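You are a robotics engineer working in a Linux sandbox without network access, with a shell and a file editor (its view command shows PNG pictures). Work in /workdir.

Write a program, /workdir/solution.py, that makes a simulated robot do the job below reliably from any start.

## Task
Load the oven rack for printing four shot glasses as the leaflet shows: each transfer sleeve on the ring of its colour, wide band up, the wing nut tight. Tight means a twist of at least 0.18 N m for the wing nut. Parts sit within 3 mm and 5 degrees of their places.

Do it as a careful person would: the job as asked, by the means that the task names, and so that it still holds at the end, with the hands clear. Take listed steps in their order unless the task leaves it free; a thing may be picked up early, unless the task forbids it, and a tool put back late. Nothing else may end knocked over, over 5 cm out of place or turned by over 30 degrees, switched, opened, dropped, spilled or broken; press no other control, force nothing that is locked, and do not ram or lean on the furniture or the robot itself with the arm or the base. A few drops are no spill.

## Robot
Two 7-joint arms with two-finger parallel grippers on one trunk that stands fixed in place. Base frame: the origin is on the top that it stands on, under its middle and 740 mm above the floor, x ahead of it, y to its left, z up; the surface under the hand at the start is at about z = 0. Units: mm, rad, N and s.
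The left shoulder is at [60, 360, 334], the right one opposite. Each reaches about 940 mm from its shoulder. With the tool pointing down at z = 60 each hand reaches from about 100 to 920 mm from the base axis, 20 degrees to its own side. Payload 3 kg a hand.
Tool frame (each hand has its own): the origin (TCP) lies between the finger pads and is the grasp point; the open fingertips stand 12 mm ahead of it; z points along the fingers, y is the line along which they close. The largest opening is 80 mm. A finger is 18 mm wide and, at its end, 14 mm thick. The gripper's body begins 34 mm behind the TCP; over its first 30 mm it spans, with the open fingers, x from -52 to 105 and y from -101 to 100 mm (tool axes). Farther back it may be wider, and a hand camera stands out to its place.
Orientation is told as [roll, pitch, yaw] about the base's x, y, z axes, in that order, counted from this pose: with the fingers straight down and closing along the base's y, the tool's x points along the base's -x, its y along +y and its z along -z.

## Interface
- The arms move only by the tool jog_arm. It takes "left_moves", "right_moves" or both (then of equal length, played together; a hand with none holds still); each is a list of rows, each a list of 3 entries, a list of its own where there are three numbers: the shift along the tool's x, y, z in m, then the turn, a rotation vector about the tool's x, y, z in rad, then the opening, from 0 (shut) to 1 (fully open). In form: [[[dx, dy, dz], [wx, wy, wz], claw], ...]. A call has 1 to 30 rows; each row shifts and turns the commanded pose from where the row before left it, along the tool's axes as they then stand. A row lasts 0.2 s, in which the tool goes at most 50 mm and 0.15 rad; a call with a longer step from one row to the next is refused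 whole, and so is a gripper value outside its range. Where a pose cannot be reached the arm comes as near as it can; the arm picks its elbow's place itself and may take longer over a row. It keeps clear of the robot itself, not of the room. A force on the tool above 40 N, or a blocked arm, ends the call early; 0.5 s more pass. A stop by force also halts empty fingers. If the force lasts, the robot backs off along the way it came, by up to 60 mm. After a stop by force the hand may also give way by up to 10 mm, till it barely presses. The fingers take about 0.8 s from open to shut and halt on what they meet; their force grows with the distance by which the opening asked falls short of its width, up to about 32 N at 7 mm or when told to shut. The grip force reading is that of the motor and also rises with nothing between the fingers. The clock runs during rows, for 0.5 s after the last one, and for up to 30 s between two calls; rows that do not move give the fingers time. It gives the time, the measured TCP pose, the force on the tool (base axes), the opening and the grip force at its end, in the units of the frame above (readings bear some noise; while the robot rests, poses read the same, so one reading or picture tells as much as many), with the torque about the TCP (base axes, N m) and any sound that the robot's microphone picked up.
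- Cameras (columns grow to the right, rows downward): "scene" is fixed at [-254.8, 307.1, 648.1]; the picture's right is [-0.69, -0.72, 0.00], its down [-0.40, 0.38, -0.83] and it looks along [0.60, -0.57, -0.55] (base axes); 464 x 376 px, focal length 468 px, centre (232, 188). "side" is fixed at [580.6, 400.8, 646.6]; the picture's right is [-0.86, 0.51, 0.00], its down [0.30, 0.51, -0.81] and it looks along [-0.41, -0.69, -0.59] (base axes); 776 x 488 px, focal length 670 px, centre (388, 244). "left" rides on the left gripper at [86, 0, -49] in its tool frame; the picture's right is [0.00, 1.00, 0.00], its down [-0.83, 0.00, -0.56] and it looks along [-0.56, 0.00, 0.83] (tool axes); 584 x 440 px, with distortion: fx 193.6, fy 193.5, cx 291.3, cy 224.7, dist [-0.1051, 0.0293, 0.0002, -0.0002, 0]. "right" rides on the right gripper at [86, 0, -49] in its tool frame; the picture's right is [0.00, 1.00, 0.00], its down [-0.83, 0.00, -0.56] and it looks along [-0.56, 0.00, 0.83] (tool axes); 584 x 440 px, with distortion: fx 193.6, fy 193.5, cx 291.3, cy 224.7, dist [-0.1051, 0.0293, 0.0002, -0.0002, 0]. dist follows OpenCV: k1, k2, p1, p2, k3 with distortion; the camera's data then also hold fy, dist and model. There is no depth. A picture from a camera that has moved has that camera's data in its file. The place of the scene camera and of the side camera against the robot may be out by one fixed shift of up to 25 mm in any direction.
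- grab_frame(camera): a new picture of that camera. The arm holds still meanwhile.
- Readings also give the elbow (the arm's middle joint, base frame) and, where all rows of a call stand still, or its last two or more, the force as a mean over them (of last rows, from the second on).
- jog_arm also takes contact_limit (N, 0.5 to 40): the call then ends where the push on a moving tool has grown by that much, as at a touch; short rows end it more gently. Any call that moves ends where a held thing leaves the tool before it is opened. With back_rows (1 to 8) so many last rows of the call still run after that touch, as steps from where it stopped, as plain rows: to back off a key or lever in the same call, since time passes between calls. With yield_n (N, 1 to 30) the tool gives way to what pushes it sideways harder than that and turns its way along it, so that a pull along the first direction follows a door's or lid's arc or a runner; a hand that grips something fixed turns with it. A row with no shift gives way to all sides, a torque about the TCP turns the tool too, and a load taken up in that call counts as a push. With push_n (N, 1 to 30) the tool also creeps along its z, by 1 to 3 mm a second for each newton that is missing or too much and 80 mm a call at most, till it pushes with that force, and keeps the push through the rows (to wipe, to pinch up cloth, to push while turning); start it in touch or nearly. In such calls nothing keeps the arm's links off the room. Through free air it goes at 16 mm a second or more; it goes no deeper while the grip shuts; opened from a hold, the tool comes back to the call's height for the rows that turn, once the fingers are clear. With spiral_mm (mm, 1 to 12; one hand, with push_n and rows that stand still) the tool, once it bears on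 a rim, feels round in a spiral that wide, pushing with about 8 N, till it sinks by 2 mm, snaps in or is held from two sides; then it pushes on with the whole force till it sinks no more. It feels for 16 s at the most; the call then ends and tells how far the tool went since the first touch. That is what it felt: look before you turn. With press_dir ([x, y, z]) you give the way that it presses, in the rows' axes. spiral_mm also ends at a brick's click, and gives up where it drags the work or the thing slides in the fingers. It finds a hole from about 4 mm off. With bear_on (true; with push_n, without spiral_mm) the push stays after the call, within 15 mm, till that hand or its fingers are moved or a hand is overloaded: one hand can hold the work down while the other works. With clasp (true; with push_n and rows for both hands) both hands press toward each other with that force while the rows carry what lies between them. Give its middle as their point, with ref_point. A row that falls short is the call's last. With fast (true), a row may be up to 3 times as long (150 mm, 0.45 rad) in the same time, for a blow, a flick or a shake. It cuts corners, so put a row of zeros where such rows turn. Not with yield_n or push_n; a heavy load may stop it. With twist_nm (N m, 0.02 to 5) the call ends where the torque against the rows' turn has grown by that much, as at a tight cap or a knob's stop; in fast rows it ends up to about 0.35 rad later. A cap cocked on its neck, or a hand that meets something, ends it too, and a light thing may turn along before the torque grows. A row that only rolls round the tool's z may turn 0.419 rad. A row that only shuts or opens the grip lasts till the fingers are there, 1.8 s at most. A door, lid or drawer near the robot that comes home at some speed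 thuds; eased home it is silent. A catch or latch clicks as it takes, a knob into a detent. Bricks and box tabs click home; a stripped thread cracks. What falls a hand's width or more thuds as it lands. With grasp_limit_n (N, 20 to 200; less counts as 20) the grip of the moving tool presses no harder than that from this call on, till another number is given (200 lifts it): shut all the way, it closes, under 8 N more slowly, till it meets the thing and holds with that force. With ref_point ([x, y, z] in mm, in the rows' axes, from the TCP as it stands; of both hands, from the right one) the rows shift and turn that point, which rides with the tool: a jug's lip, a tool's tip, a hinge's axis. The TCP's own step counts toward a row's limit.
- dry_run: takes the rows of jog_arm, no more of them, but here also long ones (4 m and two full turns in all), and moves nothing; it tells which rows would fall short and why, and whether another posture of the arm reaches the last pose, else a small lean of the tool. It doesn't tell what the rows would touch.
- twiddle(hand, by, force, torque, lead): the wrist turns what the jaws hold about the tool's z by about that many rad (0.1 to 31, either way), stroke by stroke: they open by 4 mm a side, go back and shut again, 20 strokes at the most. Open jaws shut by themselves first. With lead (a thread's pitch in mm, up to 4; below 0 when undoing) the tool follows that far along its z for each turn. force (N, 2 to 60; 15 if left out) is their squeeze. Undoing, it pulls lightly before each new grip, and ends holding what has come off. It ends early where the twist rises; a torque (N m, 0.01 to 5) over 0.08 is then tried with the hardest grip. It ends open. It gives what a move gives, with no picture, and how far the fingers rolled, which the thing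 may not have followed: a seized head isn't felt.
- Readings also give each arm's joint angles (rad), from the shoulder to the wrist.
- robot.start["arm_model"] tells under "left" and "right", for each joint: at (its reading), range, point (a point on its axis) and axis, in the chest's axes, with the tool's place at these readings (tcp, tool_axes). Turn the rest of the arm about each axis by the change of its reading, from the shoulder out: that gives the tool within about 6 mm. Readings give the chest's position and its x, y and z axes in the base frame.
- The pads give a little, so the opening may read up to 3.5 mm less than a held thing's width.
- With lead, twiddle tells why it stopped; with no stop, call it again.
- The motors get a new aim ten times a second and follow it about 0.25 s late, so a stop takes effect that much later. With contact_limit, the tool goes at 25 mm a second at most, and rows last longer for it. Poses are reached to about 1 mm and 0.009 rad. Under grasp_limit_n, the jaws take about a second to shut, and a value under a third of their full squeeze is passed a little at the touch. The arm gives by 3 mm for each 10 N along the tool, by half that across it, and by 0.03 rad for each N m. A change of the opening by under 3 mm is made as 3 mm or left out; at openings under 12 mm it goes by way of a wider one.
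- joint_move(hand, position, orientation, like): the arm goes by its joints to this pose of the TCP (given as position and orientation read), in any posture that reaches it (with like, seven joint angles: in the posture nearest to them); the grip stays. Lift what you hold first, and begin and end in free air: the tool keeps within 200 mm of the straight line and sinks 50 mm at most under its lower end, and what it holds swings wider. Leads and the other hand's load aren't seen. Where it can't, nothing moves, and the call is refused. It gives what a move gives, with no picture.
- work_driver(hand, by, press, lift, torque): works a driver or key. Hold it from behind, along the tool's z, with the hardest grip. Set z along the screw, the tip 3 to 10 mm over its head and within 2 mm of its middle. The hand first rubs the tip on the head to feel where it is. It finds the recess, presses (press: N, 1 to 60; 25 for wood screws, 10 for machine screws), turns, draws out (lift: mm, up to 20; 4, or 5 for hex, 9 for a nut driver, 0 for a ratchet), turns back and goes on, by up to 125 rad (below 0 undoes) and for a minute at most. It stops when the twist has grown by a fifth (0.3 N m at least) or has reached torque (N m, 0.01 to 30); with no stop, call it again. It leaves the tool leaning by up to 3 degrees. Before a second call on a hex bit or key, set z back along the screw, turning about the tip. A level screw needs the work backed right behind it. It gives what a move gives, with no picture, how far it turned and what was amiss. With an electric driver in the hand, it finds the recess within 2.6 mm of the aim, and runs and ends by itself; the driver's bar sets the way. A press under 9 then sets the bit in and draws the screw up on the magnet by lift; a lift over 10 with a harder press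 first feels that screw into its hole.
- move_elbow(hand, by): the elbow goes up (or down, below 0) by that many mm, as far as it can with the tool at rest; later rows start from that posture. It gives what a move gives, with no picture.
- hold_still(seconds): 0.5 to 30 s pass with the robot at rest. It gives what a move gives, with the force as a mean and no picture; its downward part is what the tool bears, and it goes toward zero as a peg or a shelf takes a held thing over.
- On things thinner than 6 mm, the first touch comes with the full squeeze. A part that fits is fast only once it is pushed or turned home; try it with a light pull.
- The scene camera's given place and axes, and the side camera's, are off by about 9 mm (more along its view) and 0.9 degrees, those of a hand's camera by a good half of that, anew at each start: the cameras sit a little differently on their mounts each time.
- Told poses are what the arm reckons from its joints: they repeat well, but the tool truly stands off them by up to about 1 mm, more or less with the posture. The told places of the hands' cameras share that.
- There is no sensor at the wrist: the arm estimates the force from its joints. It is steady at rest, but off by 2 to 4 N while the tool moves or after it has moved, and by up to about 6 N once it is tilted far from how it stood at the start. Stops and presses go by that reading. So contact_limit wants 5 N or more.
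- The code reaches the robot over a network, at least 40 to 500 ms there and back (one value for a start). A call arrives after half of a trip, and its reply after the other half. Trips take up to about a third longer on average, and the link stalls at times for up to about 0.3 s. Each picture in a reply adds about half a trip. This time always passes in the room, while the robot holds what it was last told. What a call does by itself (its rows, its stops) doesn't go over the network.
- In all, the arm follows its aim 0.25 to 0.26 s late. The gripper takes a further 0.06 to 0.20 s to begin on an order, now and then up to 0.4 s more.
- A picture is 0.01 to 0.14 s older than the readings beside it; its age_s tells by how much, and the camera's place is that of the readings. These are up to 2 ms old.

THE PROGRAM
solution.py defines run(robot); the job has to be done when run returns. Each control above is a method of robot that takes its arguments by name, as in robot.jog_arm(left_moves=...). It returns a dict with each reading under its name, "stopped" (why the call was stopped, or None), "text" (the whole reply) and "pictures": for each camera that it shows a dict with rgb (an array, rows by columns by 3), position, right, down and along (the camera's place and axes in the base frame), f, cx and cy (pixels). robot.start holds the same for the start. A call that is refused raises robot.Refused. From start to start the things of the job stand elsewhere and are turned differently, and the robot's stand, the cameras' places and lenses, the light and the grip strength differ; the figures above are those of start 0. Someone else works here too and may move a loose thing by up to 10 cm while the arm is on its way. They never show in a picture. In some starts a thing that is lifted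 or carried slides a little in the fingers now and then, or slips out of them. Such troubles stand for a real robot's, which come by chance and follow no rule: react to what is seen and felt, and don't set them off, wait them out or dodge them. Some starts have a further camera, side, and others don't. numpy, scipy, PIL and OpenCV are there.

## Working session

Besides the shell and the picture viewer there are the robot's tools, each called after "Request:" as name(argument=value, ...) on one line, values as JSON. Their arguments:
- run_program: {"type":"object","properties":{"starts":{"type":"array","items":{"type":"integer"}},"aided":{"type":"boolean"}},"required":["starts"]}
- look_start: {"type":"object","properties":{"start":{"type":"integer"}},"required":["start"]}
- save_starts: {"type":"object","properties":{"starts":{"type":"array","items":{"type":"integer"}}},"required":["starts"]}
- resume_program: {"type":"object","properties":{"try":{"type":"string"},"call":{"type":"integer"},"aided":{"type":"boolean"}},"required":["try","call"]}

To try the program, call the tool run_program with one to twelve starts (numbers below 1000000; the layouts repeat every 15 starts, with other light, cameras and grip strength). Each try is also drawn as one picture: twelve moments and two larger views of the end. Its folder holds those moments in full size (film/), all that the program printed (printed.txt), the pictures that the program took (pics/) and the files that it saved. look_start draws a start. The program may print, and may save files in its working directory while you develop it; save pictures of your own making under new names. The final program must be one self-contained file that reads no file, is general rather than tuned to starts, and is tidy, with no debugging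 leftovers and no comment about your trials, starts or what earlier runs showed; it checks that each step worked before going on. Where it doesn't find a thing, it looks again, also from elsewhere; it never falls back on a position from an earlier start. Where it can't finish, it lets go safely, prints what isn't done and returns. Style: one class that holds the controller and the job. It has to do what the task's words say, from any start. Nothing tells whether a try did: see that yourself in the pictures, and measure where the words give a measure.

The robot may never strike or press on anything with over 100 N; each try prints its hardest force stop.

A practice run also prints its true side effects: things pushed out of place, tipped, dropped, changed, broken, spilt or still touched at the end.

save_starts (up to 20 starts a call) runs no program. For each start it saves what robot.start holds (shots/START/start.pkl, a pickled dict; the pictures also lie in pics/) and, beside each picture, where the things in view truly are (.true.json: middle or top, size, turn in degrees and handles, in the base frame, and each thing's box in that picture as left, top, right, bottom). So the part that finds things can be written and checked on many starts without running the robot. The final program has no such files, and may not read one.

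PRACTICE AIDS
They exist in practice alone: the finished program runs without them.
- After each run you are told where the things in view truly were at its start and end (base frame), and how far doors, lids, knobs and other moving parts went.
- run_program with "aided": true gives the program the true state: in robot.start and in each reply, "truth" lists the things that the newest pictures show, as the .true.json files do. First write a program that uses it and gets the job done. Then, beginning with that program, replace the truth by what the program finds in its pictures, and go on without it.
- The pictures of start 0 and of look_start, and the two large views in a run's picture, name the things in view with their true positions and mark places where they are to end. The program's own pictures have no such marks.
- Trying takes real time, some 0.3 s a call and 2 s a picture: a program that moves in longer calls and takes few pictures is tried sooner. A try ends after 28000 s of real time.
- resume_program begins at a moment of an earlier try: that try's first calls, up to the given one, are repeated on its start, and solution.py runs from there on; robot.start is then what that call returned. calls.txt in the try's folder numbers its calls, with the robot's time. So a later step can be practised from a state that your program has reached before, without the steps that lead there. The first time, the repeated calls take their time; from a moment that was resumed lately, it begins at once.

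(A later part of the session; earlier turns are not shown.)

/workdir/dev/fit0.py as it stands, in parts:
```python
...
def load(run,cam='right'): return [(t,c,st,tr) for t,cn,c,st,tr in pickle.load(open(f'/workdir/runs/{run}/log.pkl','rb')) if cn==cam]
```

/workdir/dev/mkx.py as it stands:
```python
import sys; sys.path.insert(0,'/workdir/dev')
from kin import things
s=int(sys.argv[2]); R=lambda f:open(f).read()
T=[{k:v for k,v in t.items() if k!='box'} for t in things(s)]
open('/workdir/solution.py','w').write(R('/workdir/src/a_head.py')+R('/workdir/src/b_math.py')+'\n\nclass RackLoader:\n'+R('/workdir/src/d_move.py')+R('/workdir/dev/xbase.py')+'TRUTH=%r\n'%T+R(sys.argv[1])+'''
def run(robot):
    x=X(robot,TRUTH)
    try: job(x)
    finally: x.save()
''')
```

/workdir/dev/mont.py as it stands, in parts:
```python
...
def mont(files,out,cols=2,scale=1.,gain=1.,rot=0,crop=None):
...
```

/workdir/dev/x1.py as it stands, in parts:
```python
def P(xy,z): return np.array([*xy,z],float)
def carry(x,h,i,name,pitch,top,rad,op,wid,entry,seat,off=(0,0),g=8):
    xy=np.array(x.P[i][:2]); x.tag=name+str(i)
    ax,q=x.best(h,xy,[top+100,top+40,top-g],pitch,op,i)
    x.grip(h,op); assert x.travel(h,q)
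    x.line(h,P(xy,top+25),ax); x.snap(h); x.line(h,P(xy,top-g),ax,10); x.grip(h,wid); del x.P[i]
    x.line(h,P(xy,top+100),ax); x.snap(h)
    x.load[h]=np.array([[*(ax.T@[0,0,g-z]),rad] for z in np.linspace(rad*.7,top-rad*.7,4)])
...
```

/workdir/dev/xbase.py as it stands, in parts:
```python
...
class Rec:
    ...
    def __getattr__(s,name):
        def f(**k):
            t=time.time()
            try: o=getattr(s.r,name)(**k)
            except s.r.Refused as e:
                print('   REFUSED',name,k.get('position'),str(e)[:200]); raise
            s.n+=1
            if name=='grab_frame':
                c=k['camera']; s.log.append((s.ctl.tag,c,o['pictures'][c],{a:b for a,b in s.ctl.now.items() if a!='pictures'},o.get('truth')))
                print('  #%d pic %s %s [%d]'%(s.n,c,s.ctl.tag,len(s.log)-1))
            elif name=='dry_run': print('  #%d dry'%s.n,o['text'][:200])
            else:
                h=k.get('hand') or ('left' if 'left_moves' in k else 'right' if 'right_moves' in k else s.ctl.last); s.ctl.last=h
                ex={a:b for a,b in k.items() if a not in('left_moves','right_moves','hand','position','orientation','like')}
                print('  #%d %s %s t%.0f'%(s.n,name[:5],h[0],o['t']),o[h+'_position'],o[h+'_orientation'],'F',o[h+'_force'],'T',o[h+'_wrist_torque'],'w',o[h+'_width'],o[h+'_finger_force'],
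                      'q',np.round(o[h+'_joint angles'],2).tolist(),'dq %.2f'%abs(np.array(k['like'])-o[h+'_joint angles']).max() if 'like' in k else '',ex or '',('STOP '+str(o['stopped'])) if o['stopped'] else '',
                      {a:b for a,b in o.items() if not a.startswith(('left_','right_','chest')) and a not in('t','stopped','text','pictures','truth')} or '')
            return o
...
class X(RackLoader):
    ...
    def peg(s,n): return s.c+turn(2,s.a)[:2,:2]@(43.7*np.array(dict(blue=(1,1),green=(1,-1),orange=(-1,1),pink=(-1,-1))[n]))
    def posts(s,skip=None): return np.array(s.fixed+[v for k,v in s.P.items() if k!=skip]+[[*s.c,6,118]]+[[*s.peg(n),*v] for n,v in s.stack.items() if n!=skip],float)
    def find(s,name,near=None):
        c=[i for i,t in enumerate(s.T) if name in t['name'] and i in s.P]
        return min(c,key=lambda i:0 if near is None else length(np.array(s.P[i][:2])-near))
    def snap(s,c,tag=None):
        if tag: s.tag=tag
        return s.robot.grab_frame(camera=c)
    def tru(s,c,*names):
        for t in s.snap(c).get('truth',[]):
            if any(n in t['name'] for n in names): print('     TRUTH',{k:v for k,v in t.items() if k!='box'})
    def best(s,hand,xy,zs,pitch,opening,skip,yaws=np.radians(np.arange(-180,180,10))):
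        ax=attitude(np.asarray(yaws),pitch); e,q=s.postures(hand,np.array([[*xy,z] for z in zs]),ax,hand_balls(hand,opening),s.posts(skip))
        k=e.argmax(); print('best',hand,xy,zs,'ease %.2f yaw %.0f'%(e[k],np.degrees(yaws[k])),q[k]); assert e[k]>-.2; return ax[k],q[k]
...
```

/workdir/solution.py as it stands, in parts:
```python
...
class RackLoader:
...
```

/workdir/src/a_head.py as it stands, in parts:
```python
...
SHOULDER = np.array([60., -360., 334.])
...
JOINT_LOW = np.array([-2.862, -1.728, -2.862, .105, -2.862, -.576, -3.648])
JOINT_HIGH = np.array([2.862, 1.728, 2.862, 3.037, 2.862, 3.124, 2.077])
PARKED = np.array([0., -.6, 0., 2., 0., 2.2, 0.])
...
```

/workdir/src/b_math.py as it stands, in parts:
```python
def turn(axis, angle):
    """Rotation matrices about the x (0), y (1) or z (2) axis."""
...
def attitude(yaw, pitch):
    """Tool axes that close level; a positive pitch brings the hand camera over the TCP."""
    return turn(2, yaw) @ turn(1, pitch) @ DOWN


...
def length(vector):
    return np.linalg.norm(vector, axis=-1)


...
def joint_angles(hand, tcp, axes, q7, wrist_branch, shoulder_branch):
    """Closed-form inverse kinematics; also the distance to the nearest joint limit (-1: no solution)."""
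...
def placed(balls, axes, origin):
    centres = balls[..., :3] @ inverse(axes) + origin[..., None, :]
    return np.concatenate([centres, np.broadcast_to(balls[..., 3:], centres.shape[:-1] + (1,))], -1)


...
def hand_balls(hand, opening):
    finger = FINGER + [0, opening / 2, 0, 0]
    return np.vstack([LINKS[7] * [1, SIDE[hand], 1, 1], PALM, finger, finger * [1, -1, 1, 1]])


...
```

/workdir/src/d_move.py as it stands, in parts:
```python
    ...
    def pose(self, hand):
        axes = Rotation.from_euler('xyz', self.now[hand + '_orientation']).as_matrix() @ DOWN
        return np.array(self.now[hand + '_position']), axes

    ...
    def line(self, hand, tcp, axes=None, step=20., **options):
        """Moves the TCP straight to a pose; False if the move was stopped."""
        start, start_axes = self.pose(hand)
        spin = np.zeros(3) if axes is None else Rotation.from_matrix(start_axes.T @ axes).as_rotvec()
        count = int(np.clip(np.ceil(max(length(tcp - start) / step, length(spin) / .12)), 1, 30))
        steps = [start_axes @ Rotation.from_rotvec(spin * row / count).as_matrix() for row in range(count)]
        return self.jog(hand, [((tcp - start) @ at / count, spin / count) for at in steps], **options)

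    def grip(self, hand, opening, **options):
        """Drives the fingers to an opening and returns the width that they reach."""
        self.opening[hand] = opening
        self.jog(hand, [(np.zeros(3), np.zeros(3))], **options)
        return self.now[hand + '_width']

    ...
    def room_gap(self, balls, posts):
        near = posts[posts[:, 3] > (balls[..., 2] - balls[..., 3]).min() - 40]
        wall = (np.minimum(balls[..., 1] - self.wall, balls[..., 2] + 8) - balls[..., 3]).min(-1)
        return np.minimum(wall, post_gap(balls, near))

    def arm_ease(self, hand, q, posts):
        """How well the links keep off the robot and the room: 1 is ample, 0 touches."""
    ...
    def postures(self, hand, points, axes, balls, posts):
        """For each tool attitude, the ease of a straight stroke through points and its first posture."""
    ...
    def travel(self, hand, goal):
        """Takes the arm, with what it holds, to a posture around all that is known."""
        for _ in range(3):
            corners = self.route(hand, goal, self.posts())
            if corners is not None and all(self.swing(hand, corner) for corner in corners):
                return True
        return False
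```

View /workdir/tmp/m.png

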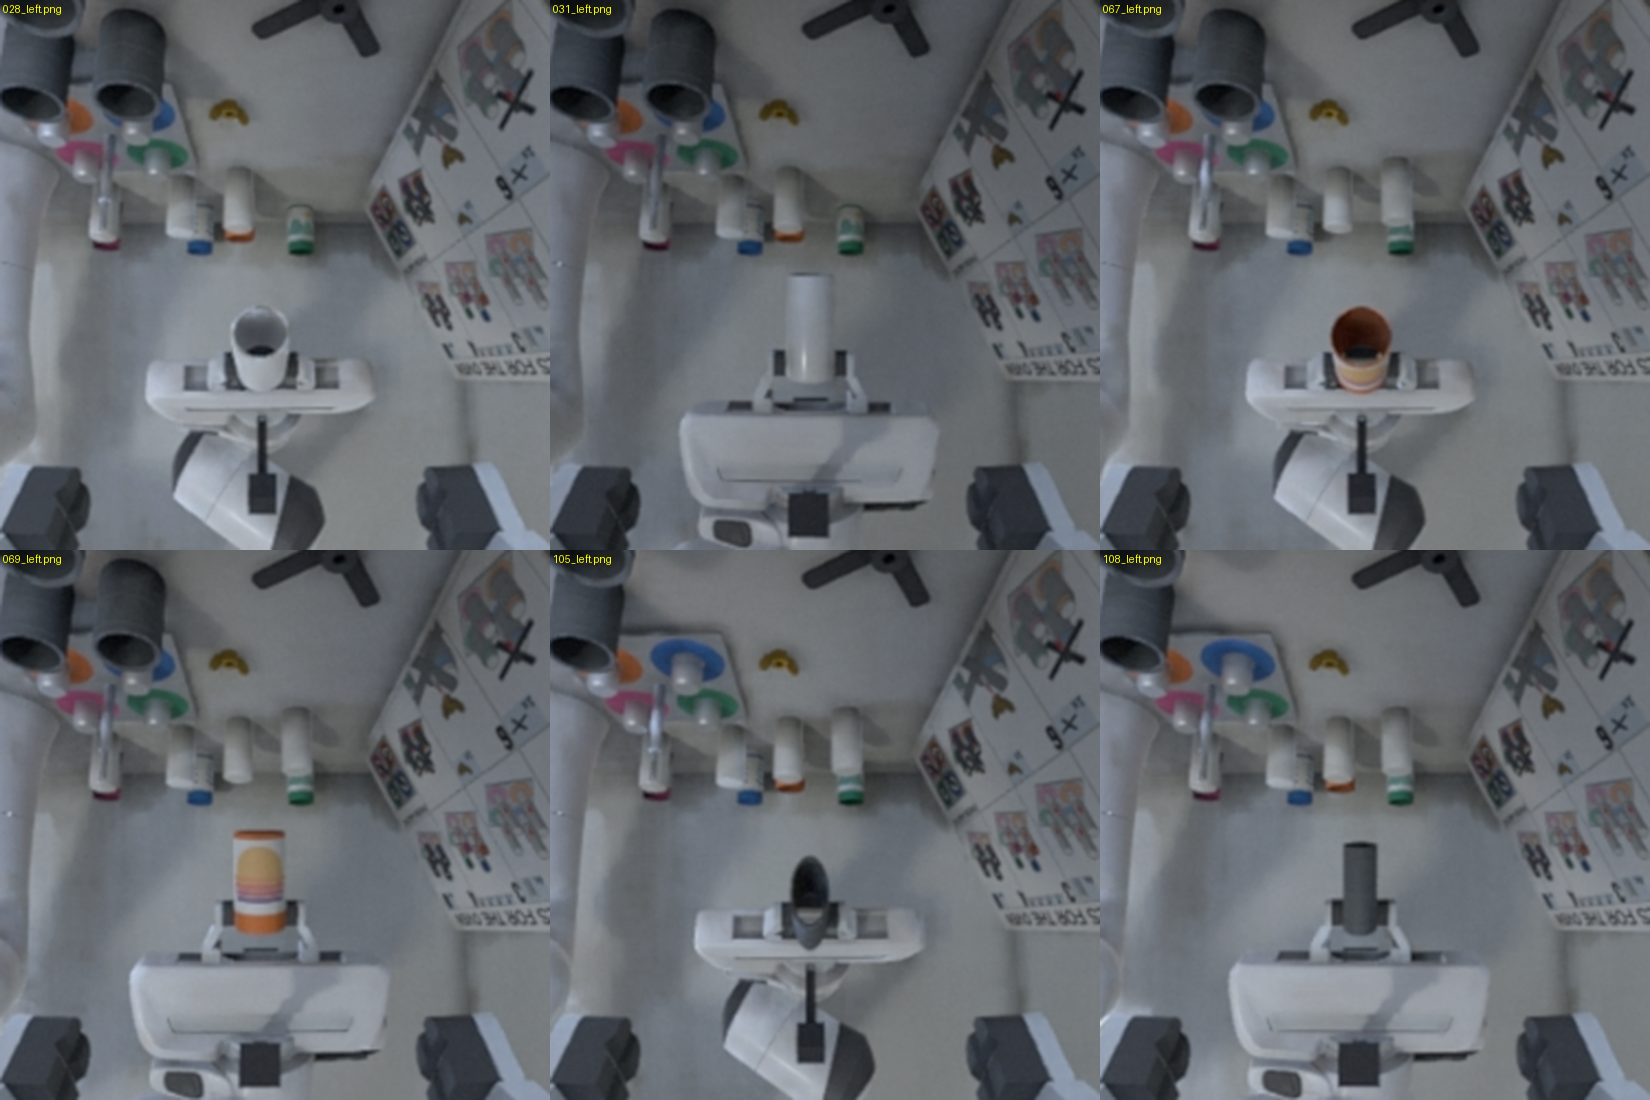

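```bash
cd /workdir; cat > dev/show.py <<'E'
import sys,pickle,glob,numpy as np,cv2,argparse
from mont import mont
a=argparse.ArgumentParser(); a.add_argument('run'); a.add_argument('i',nargs='*',type=int); a.add_argument('-o',default='/workdir/tmp/m.png'); a.add_argument('-c',type=int,default=3); a.add_argument('-s',type=float,default=1); a.add_argument('-g',type=float,default=1.3); a.add_argument('-x',type=int,nargs=4)
a=a.parse_args(); L=pickle.load(open(glob.glob(f'/workdir/runs/{a.run}*/log.pkl')[0],'rb')); ims=[]
for i in a.i or range(len(L)):
    im=L[i][2]['rgb']
    if a.x: im=im[a.x[1]:a.x[3],a.x[0]:a.x[2]]
    im=im.copy(); cv2.putText(im,'%d %s'%(i,L[i][0]),(3,12),0,.4,(255,255,0)); ims.append(im)
mont(ims,a.o,a.c,a.s,a.g)
E
python dev/show.py 006 4 6 7 10 12 13 16 17 18 19 20 21
```

```text
(no output)
```

View /workdir/tmp/m.png

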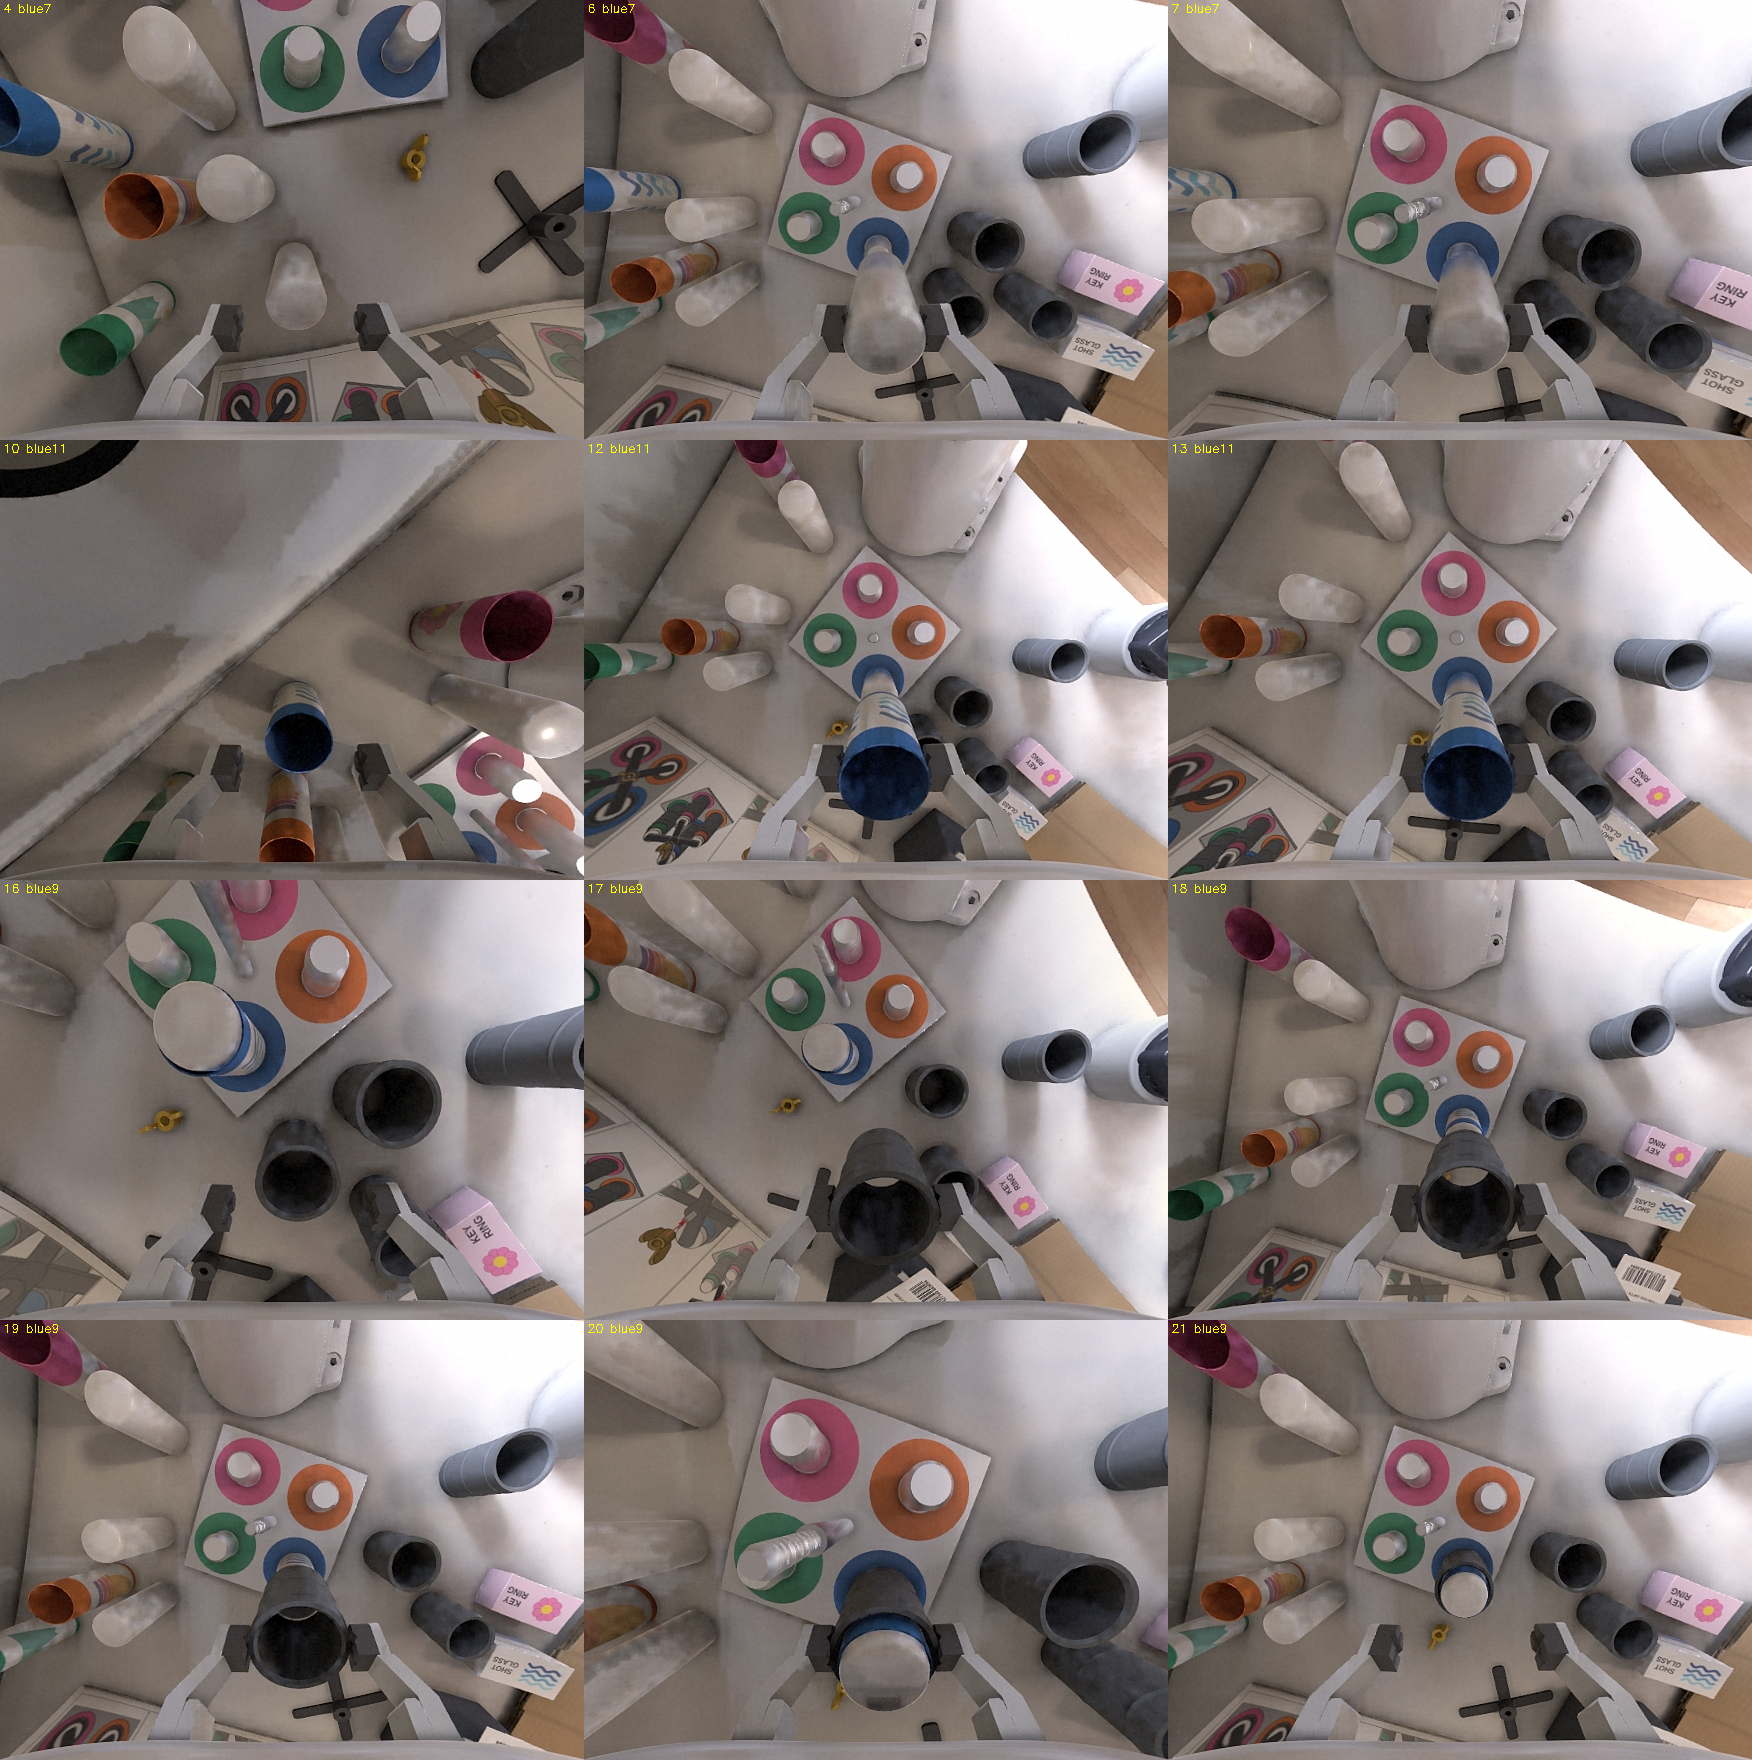

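```bash
cd /workdir/dev; cat > ev2.py <<'E'
import sys,types
exec(open('/workdir/src/a_head.py').read()+open('/workdir/src/b_math.py').read()+'\n\nclass RackLoader:\n'+open('/workdir/src/d_move.py').read())
np.set_printoptions(precision=2,suppress=True,linewidth=200)
x=RackLoader(); x.wall=-690; x.now={'left_joint angles':PARKED,'right_joint angles':PARKED}
def detail(hand,xy,zs,pitch,posts,op,yaws):
    ax=attitude(yaws,pitch); pts=np.array([[*xy,z] for z in zs]); best=None
    hg=x.room_gap(placed(hand_balls(hand,op),ax,pts[:,None]),posts).min(0)
    for i in np.nonzero(hg>0)[0]:
        br=[g.ravel() for g in np.meshgrid(np.arange(JOINT_LOW[6]+.05,JOINT_HIGH[6],.05),[1,-1],[1,-1])]
        q,sl=joint_angles(hand,pts[:,None],ax[i],*br); v=(sl.min(0)>0)&(abs(np.diff(q,axis=0)).max((0,2))<.8)
        if not v.any(): continue
        q,sl=q[:,v],sl[:,v].min(0); ae=x.arm_ease(hand,q,posts).min(0); e=np.minimum(np.minimum(sl/.15,ae),hg[i]/8); k=e.argmax()
        if best is None or e[k]>best[0]: best=(e[k],np.degrees(yaws[i]),sl[k],ae[k],hg[i],q[-1,k])
    return best
for c,a in (((262,-397),0),((282,-397),0),((300,-390),0),((265,-286),0),((275,-300),0),((275,-300),.3)):
    c=np.array(c,float); pegs={n:c+turn(2,a)[:2,:2]@(43.7*np.array(v)) for n,v in dict(blue=(1,1),green=(1,-1),orange=(-1,1),pink=(-1,-1)).items()}
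    x.wall=-690 if c[1]<-330 else -590
    for n in ('orange','pink'):
        xy=pegs[n]; posts=np.array([[*c,5,118]]+[[*p,21,88] for k,p in pegs.items() if k!=n])
        o=[]
        for p in range(-60,61,5):
            b=detail('right',xy,[160,120,77],np.radians(p),posts,52,np.radians(np.arange(-180,180,5)))
            if b and b[0]>0: o.append((b[0],p,b))
        o.sort(key=lambda t:-t[0]); print(c,a,n,'r=%.0f'%length(xy-SHOULDER[:2]),' '.join('%d:%.1f'%(p,e) for e,p,b in sorted(o,key=lambda t:t[1])))
        for e,p,b in o[:2]: print('      pitch',p,'yaw %.0f slack %.2f arm %.2f hand %.1f'%b[1:5],b[5])
E
time python ev2.py
```

```text
[ 262. -397.] 0 orange r=158 -60:0.1 -50:0.3 -45:0.5 -40:0.4 -35:0.1 5:0.2 35:0.1 40:0.4 45:0.5 50:0.3 60:0.1
      pitch -45 yaw -135 slack 0.11 arm 2.83 hand 3.8 [ 2.39  1.55 -1.21  2.88  1.16  1.69  1.85]
      pitch 45 yaw 45 slack 0.11 arm 1.65 hand 3.8 [ 2.4   1.57 -1.2   2.88  1.17  1.71 -1.3 ]
[ 262. -397.] 0 pink r=178 -60:0.4 -55:0.4 -50:0.5 -45:0.8 -40:0.8 -35:0.6 -30:0.3 -25:0.1 10:0.2 25:0.1 30:0.5 35:0.7 40:0.8 45:0.8 50:0.5 55:0.4 60:0.4
      pitch -45 yaw 90 slack 0.13 arm 0.81 hand 11.3 [ 0.9   1.1  -1.41  2.9   1.31  1.81 -3.5 ]
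      pitch 45 yaw -90 slack 0.14 arm 0.81 hand 11.3 [ 0.93  1.32 -1.39  2.89  1.39  2.01 -0.4 ]
[ 282. -397.] 0 orange r=178 -60:0.3 -55:0.1 -50:0.3 -45:0.5 -40:0.7 -35:0.4 -30:0.0 10:0.2 25:0.3 30:0.1 35:0.4 40:0.7 45:0.5 50:0.3 55:0.1 60:0.3
      pitch -40 yaw -135 slack 0.12 arm 3.06 hand 5.8 [ 2.35  1.6  -1.24  2.88  1.22  1.68  1.8 ]
      pitch 40 yaw 45 slack 0.11 arm 2.29 hand 5.8 [ 2.31  1.46 -1.26  2.89  1.17  1.56 -1.3 ]
[ 282. -397.] 0 pink r=196 -60:0.4 -55:0.4 -50:0.6 -45:0.8 -40:1.0 -35:0.9 -30:0.6 -25:0.4 -20:0.3 -15:0.2 -10:0.3 -5:0.2 5:0.2 10:0.5 15:0.2 20:0.2 25:0.5 30:0.9 35:1.1 40:1.0 45:0.8 50:0.5 55:0.4 60:0.4
      pitch 35 yaw -60 slack 0.19 arm 1.30 hand 9.2 [ 1.26  1.53 -1.41  2.84  1.38  2.   -0.6 ]
      pitch -40 yaw 95 slack 0.15 arm 1.50 hand 7.6 [ 1.07  1.42 -1.41  2.88  1.45  2.05 -3.5 ]
[ 300. -390.] 0 orange r=197 -60:0.6 -55:0.4 -50:0.3 -45:0.5 -40:0.8 -35:0.7 -30:0.4 -25:0.2 -20:0.1 -15:0.2 -10:0.3 -5:0.3 5:0.3 10:0.5 15:0.2 20:0.3 25:0.3 30:0.4 35:0.7 40:0.8 45:0.5 50:0.3 55:0.4 60:0.6
      pitch -40 yaw -130 slack 0.12 arm 0.81 hand 6.3 [-1.3   0.29  1.49  2.91 -0.78  1.05 -3.05]
      pitch 40 yaw 50 slack 0.15 arm 3.04 hand 6.3 [ 2.3   1.48 -1.26  2.85  1.16  1.53 -1.35]
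[ 300. -390.] 0 pink r=210 -60:0.5 -55:0.5 -50:0.7 -45:1.1 -40:1.0 -35:1.1 -30:0.9 -25:0.6 -20:0.4 -15:0.4 -10:0.6 -5:0.3 5:0.3 10:0.6 15:0.4 20:0.4 25:0.7 30:1.1 35:1.1 40:1.0 45:1.1 50:0.7 55:0.6 60:0.5
      pitch 35 yaw -70 slack 0.18 arm 2.19 hand 9.2 [ 1.21  1.28 -1.44  2.85  1.37  1.82 -0.4 ]
      pitch 30 yaw -55 slack 0.17 arm 1.70 hand 9.6 [ 1.36  1.43 -1.44  2.86  1.39  1.85 -0.55]
[ 265. -286.] 0 orange r=200 -60:1.5 -55:1.8 -50:1.4 -45:1.1 -40:1.0 -35:1.1 -30:0.9 -25:0.6 -20:0.3 -15:0.3 -10:0.3 -5:0.3 5:0.3 10:0.3 15:0.3 20:0.3 25:0.7 30:1.0 35:1.1 40:1.0 45:1.1 50:1.4 55:1.8 60:2.2
      pitch 60 yaw 95 slack 0.32 arm 2.25 hand 17.6 [-0.39  0.96  1.23  2.68 -1.1   1.84  0.4 ]
      pitch 55 yaw 95 slack 0.27 arm 1.93 hand 17.9 [-0.41  0.75  1.25  2.75 -1.05  1.61  0.3 ]
[ 265. -286.] 0 pink r=164 -50:0.3 -45:0.5 -40:0.5 -35:0.1 5:0.3 25:0.0 35:0.1 40:0.6 45:0.5 50:0.3
      pitch 40 yaw -45 slack 0.08 arm 0.64 hand 5.8 [ 1.76  1.44 -1.39  2.94  1.43  2.05 -0.45]
      pitch -40 yaw 135 slack 0.07 arm 2.23 hand 5.8 [ 1.72  1.18 -1.44  2.95  1.34  1.8  -3.55]
[ 275. -300.] 0 orange r=200 -60:1.5 -55:1.5 -50:1.3 -45:0.9 -40:0.8 -35:1.1 -30:0.9 -25:0.6 -20:0.2 -15:0.3 -10:0.3 -5:0.3 5:0.3 10:0.6 15:0.3 20:0.3 25:0.6 30:1.0 35:1.1 40:0.9 45:0.9 50:1.3 55:1.5 60:1.9
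      pitch 60 yaw 95 slack 0.29 arm 2.15 hand 17.6 [-0.37  0.76  1.19  2.72 -1.06  1.68  0.3 ]
      pitch -60 yaw -90 slack 0.26 arm 2.80 hand 12.1 [ 0.24  0.3   0.67  2.75 -0.71  1.28 -3.1 ]
[ 275. -300.] 0 pink r=172 -50:0.3 -45:0.5 -40:0.7 -35:0.3 5:0.4 10:0.1 25:0.1 35:0.3 40:0.7 45:0.5 50:0.3
      pitch 40 yaw -45 slack 0.13 arm 0.83 hand 5.8 [ 1.67  1.47 -1.39  2.9   1.4   2.06 -0.5 ]
      pitch -40 yaw 135 slack 0.10 arm 2.85 hand 5.8 [ 1.61  1.02 -1.45  2.92  1.25  1.64 -3.55]
[ 275. -300.] 0.3 orange r=183 -60:0.6 -55:0.4 -50:0.3 -45:0.6 -40:0.8 -35:0.7 -30:0.3 -25:0.1 -10:0.0 -5:0.0 5:0.0 10:0.3 15:0.0 20:0.0 25:0.2 30:0.3 35:0.7 40:0.8 45:0.6 50:0.3 55:0.4 60:0.7
      pitch -40 yaw -115 slack 0.14 arm 3.67 hand 6.6 [-0.42 -1.59  1.88  2.84  1.2   1.71  1.85]
      pitch 40 yaw 65 slack 0.15 arm 2.32 hand 6.6 [-0.45 -1.46  1.86  2.85  1.15  1.59 -1.25]
[ 275. -300.] 0.3 pink r=186 -50:0.3 -45:0.7 -40:0.8 -35:0.7 -30:0.5 -25:0.2 -10:0.1 -5:0.1 5:0.1 10:0.4 15:0.1 20:0.1 25:0.2 30:0.7 35:1.0 40:0.8 45:0.7 50:0.3
      pitch 35 yaw -35 slack 0.16 arm 0.96 hand 9.2 [-1.41 -1.57  1.74  2.87  1.41  2.04 -0.6 ]
      pitch -40 yaw 150 slack 0.15 arm 3.64 hand 6.8 [ 1.52  0.59 -1.44  2.87  0.89  1.23 -3.5 ]
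real	0m18.046s
user	0m17.297s
sys	0m0.896s
```

```bash
cd /workdir; python - <<'E'
s=open('dev/xbase.py').read()
s=s.replace("if not a.startswith(('left_','right_','chest'))","if not a.startswith(('left','right','chest','stopped'))").replace("('STOP '+str(o['stopped']))","('STOP '+str(o['stopped']).split(';')[0])")
s+='''
def P(xy,z): return np.array([*xy,z],float)
YAWS=np.radians(np.arange(-180,180,7.5))
def scan(x,h,xy,zs,pitch,op,skip,yaws=YAWS,side=0):
    ax=attitude(np.asarray(yaws),pitch); pts=np.array([[*xy,z] for z in zs])[None]+side*ax[:,None,:,1]
    e,q=x.postures(h,pts,ax,hand_balls(h,op),x.posts(skip)); k=e.argmax(); return e[k],ax[k],q[k],np.degrees(yaws[k])
'''
open('dev/xbase.py','w').write(s)
E
cat > dev/x2.py <<'E'
def carry(x,h,i,name,top,rad,op,wid,entry,seat,g=6,side=0,pitches=(30,35,40,45,50,55),low=None):
    xy=np.array(x.P[i][:2]); x.tag=name+str(i); t=x.peg(name); opts=[]
    for p in np.radians(pitches):
        a=scan(x,h,xy,[top+40,top-g],p,op,i,side=side); b=scan(x,h,t,[entry+top-g+15,seat+top-g],p,op,name,side=side)
        print('pitch %.0f pick %.2f %.0f place %.2f %.0f'%(np.degrees(p),a[0],a[3],b[0],b[3])); opts.append((min(a[0],b[0])-.3*p,p,a,b))
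    _,p,(e,ax,q,_),_=max(opts,key=lambda o:o[0]); o=side*ax[:,1]
    x.grip(h,op); assert x.travel(h,q); x.snap(h)
    x.line(h,P(xy,top+12)+o,ax); x.line(h,P(xy,top-g)+o,ax,6,contact_limit=6); x.grip(h,wid); del x.P[i]
    x.line(h,P(xy,top+40)+o,ax); x.snap(h)
    x.load[h]=np.array([[*(ax.T@([0,0,g-z]-o)),rad] for z in np.linspace(rad*.7,top-rad*.7,4)])
    e,ax,q,_=scan(x,h,t,[entry+top-g+15,seat+top-g],p,op,name,side=side); o=side*ax[:,1]
    assert x.travel(h,q); x.snap(h)
    x.line(h,P(t,entry+top-g+5)+o,ax,10)
    x.line(h,P(t,(low or seat-3)+top-g)+o,ax,5,contact_limit=6)
    x.snap(h); x.grip(h,op); x.load[h]=np.zeros((0,4)); x.stack[name]=[max(rad,x.stack[name][0]),88]; x.snap(h)
    x.line(h,P(t,135)+o,ax); x.tru(h,x.T[i]['name'])
def job(x):
    x.line('left',x.pose('left')[0]+[0,0,80]); x.line('left',np.array([500,150,380.]))
    x.line('right',np.array([400,-160,260.]),attitude(0,0)); x.line('left',np.array([400,110,300.]),attitude(-np.pi/2,-.9)); x.snap('left','hand')
    x.line('right',np.array([400,-130,260.]),attitude(np.pi/2,0)); x.snap('left')
    x.line('right',np.array([400,-130,260.]),attitude(np.pi/2,-.8)); x.snap('left')
    x.travel('left',PARKED)
    h='right'; x.tag='rack'
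    o=[scan(x,h,x.c,[150,100],p,30,None) for p in np.radians([25,30,35,40])]; print([(round(a[0],2),a[3]) for a in o])
    e,ax,q,_=max(o,key=lambda a:a[0])
    x.grip(h,30); x.travel(h,q); x.snap(h); x.line(h,P(x.c,100),ax,10); x.grip(h,0); x.snap(h)
    x.line(h,P(x.c,109),ax,3); x.c=x.c+[32,-12]; x.line(h,P(x.c,109),ax,6); x.snap(h); x.line(h,P(x.c,100),ax,3); x.grip(h,30); x.line(h,P(x.c,150),ax); x.tru(h,'rack')
    rk=[t for t in x.snap(h)['truth'] if 'rack' in t['name']][0]; x.c=np.array(rk['centre'][:2]); x.a=np.radians(rk['yaw']+90)
    carry(x,h,x.find('shot glass',[371,-392]),'pink',80,19,54,0,38,8)
    carry(x,h,x.find('shot glass',[446,-367]),'orange',80,19,54,0,38,8)
    carry(x,h,x.find('shot glass',[292,-414]),'blue',80,19,54,0,38,8)
    carry(x,h,x.find('shot glass',[179,-428]),'green',80,19,54,0,38,8)
    carry(x,h,x.find('flower'),'pink',74,21,56,39.5,88,8)
    carry(x,h,x.find('wrap',[299,-148]),'pink',64,26,18,0,88,40,g=3,side=24,low=43)
E
python dev/mkx.py dev/x2.py 0; python -c "import solution"
```

```text
(no output)
```

Request:
run_program(starts=[0], aided=true)

```text
start 0: the program crashed; ended at 75 s after 67 calls; force stops 1, the hardest at 40 N; side effects: oven glass2 is still touched; picture: runs/007_start0/film.png
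truly, at the start (base frame, mm): oven rack middle [234.0, -286.0, 59.0], turned -90.0 degrees; white shot glass middle [179.0, -428.0, 40.0], turned -70.0 degrees; sunrise transfer sleeve middle [370.0, -455.0, 37.0], turned -89.0 degrees; silicone wrap middle [223.0, -147.0, 32.0], turned -76.0 degrees; white shot glass middle [292.0, -414.0, 40.0], turned -76.0 degrees; flower transfer sleeve middle [160.0, -494.0, 37.0], turned -84.0 degrees; silicone wrap middle [106.0, -93.0, 32.0], turned -85.0 degrees; white shot glass middle [446.0, -367.0, 40.0], turned -96.0 degrees; mountain transfer sleeve middle [464.0, -524.0, 37.0], turned -86.0 degrees; silicone wrap middle [299.0, -148.0, 32.0], turned -80.0 degrees; white shot glass middle [371.0, -392.0, 40.0], turned -81.0 degrees; wave transfer sleeve middle [302.0, -522.0, 37.0], turned -15.0 degrees; silicone wrap middle [275.0, -54.0, 32.0], turned -96.0 degrees; hold-down cross middle [456.0, -108.0, 8.0], turned -102.0 degrees; wing nut middle [369.0, -242.0, 11.0], turned -18.0 degrees; shipping label middle [412.0, 35.0, 75.0], turned -90.0 degrees
truly, at the end (base frame, mm): oven rack middle [269.0, -296.0, 59.0], turned -90.0 degrees; white shot glass middle [179.0, -428.0, 40.0], turned -70.0 degrees; sunrise transfer sleeve middle [370.0, -455.0, 37.0], turned -89.0 degrees; silicone wrap middle [223.0, -147.0, 32.0], turned -76.0 degrees; white shot glass middle [292.0, -414.0, 40.0], turned -76.0 degrees; flower transfer sleeve middle [160.0, -494.0, 37.0], turned -84.0 degrees; silicone wrap middle [106.0, -93.0, 32.0], turned -85.0 degrees; white shot glass middle [219.0, -230.0, 98.0], turned 66.0 degrees; mountain transfer sleeve middle [464.0, -524.0, 37.0], turned -86.0 degrees; silicone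 wrap middle [299.0, -148.0, 32.0], turned -80.0 degrees; white shot glass middle [226.0, -340.0, 48.0], turned 174.0 degrees; wave transfer sleeve middle [302.0, -522.0, 37.0], turned -15.0 degrees; silicone wrap middle [275.0, -54.0, 32.0], turned -96.0 degrees; hold-down cross middle [456.0, -108.0, 8.0], turned -102.0 degrees; wing nut middle [376.0, -243.0, 11.0], turned -21.0 degrees; key ring box middle [220.0, 47.0, 13.0], turned -92.0 degrees
] [-0.005, 0.698, -2.226] F [0.4, 0.0, -0.3] T [-0.13, 0.32, 0.1] w 37.4 32.3 q [1.48, 1.01, -1.55, 2.8, 1.94, 1.5, 0.79]    {'stops so far': '1, the hardest at 40 N'}
  #54 pic right orange7 [15]
  #55 joint r t72 [235.9, -212.2, 160.3] [0.524, 0.564, 0.377] F [1.5, 2.7, -1.8] T [-0.35, 0.14, 0.22] w 37.4 31.9 q [2.22, 0.98, -1.79, 2.83, 1.08, 1.82, -0.78] dq 0.03   {'stops so far': '1, the hardest at 40 N'}
   REFUSED joint_move [225.30000000000004, -252.3, 126.99999999999991] it found no way there; nothing moved
  #56 joint r t74 [220.9, -230.6, 135.6] [0.252, 0.586, 0.658] F [2.0, 2.0, -0.9] T [-0.25, 0.23, 0.18] w 37.4 31.7 q [2.41, 1.13, -1.66, 2.82, 0.99, 1.71, -0.92] dq 0.05   {'stops so far': '1, the hardest at 40 N'}
   REFUSED joint_move [225.30000000000004, -252.3, 126.99999999999991] it found no way there; nothing moved
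   REFUSED joint_move [220.6982730569536, -241.16234116338117, 129.27353501177504] it found no way there; nothing moved
   REFUSED joint_move [225.30000000000004, -252.3, 126.99999999999991] it found no way there; nothing moved
   REFUSED joint_move [220.6982730569536, -241.16234116338117, 129.27353501177504] it found no way there; nothing moved
  #57 joint r t75 [219.7, -235.8, 132.2] [0.194, 0.606, 0.735] F [0.6, 1.8, -1.4] T [-0.17, 0.15, 0.16] w 37.4 31.9 q [2.45, 1.15, -1.63, 2.82, 0.96, 1.67, -0.95] dq 0.04   {'stops so far': '1, the hardest at 40 N'}
   REFUSED joint_move [220.6982730569536, -241.16234116338117, 129.27353501177504] it found no way there; nothing moved
   REFUSED joint_move [225.30000000000004, -252.3, 126.99999999999991] it found no way there; nothing moved
   REFUSED joint_move [221.2284688183272, -243.64408251944843, 128.54674843012572] it found no way there; nothing moved
   REFUSED joint_move [220.16798934872733, -239.50655955949725, 130.1413176558534] it found no way there; nothing moved
Traceback (most recent call last):
  File "solution.py", line 368, in run
    try: job(x)
         ~~~^^^
  File "solution.py", line 360, in job
    carry(x,h,x.find('shot glass',[446,-367]),'orange',80,19,54,0,38,8)
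    ~~~~~^^^^^^^^^^^^^^^^^^^^^^^^^^^^^^^^^^^^^^^^^^^^^^^^^^^^^^^^^^^^^^
  File "solution.py", line 342, in carry
    assert x.travel(h,q); x.snap(h)
           ~~~~~~~~^^^^^
AssertionError
```

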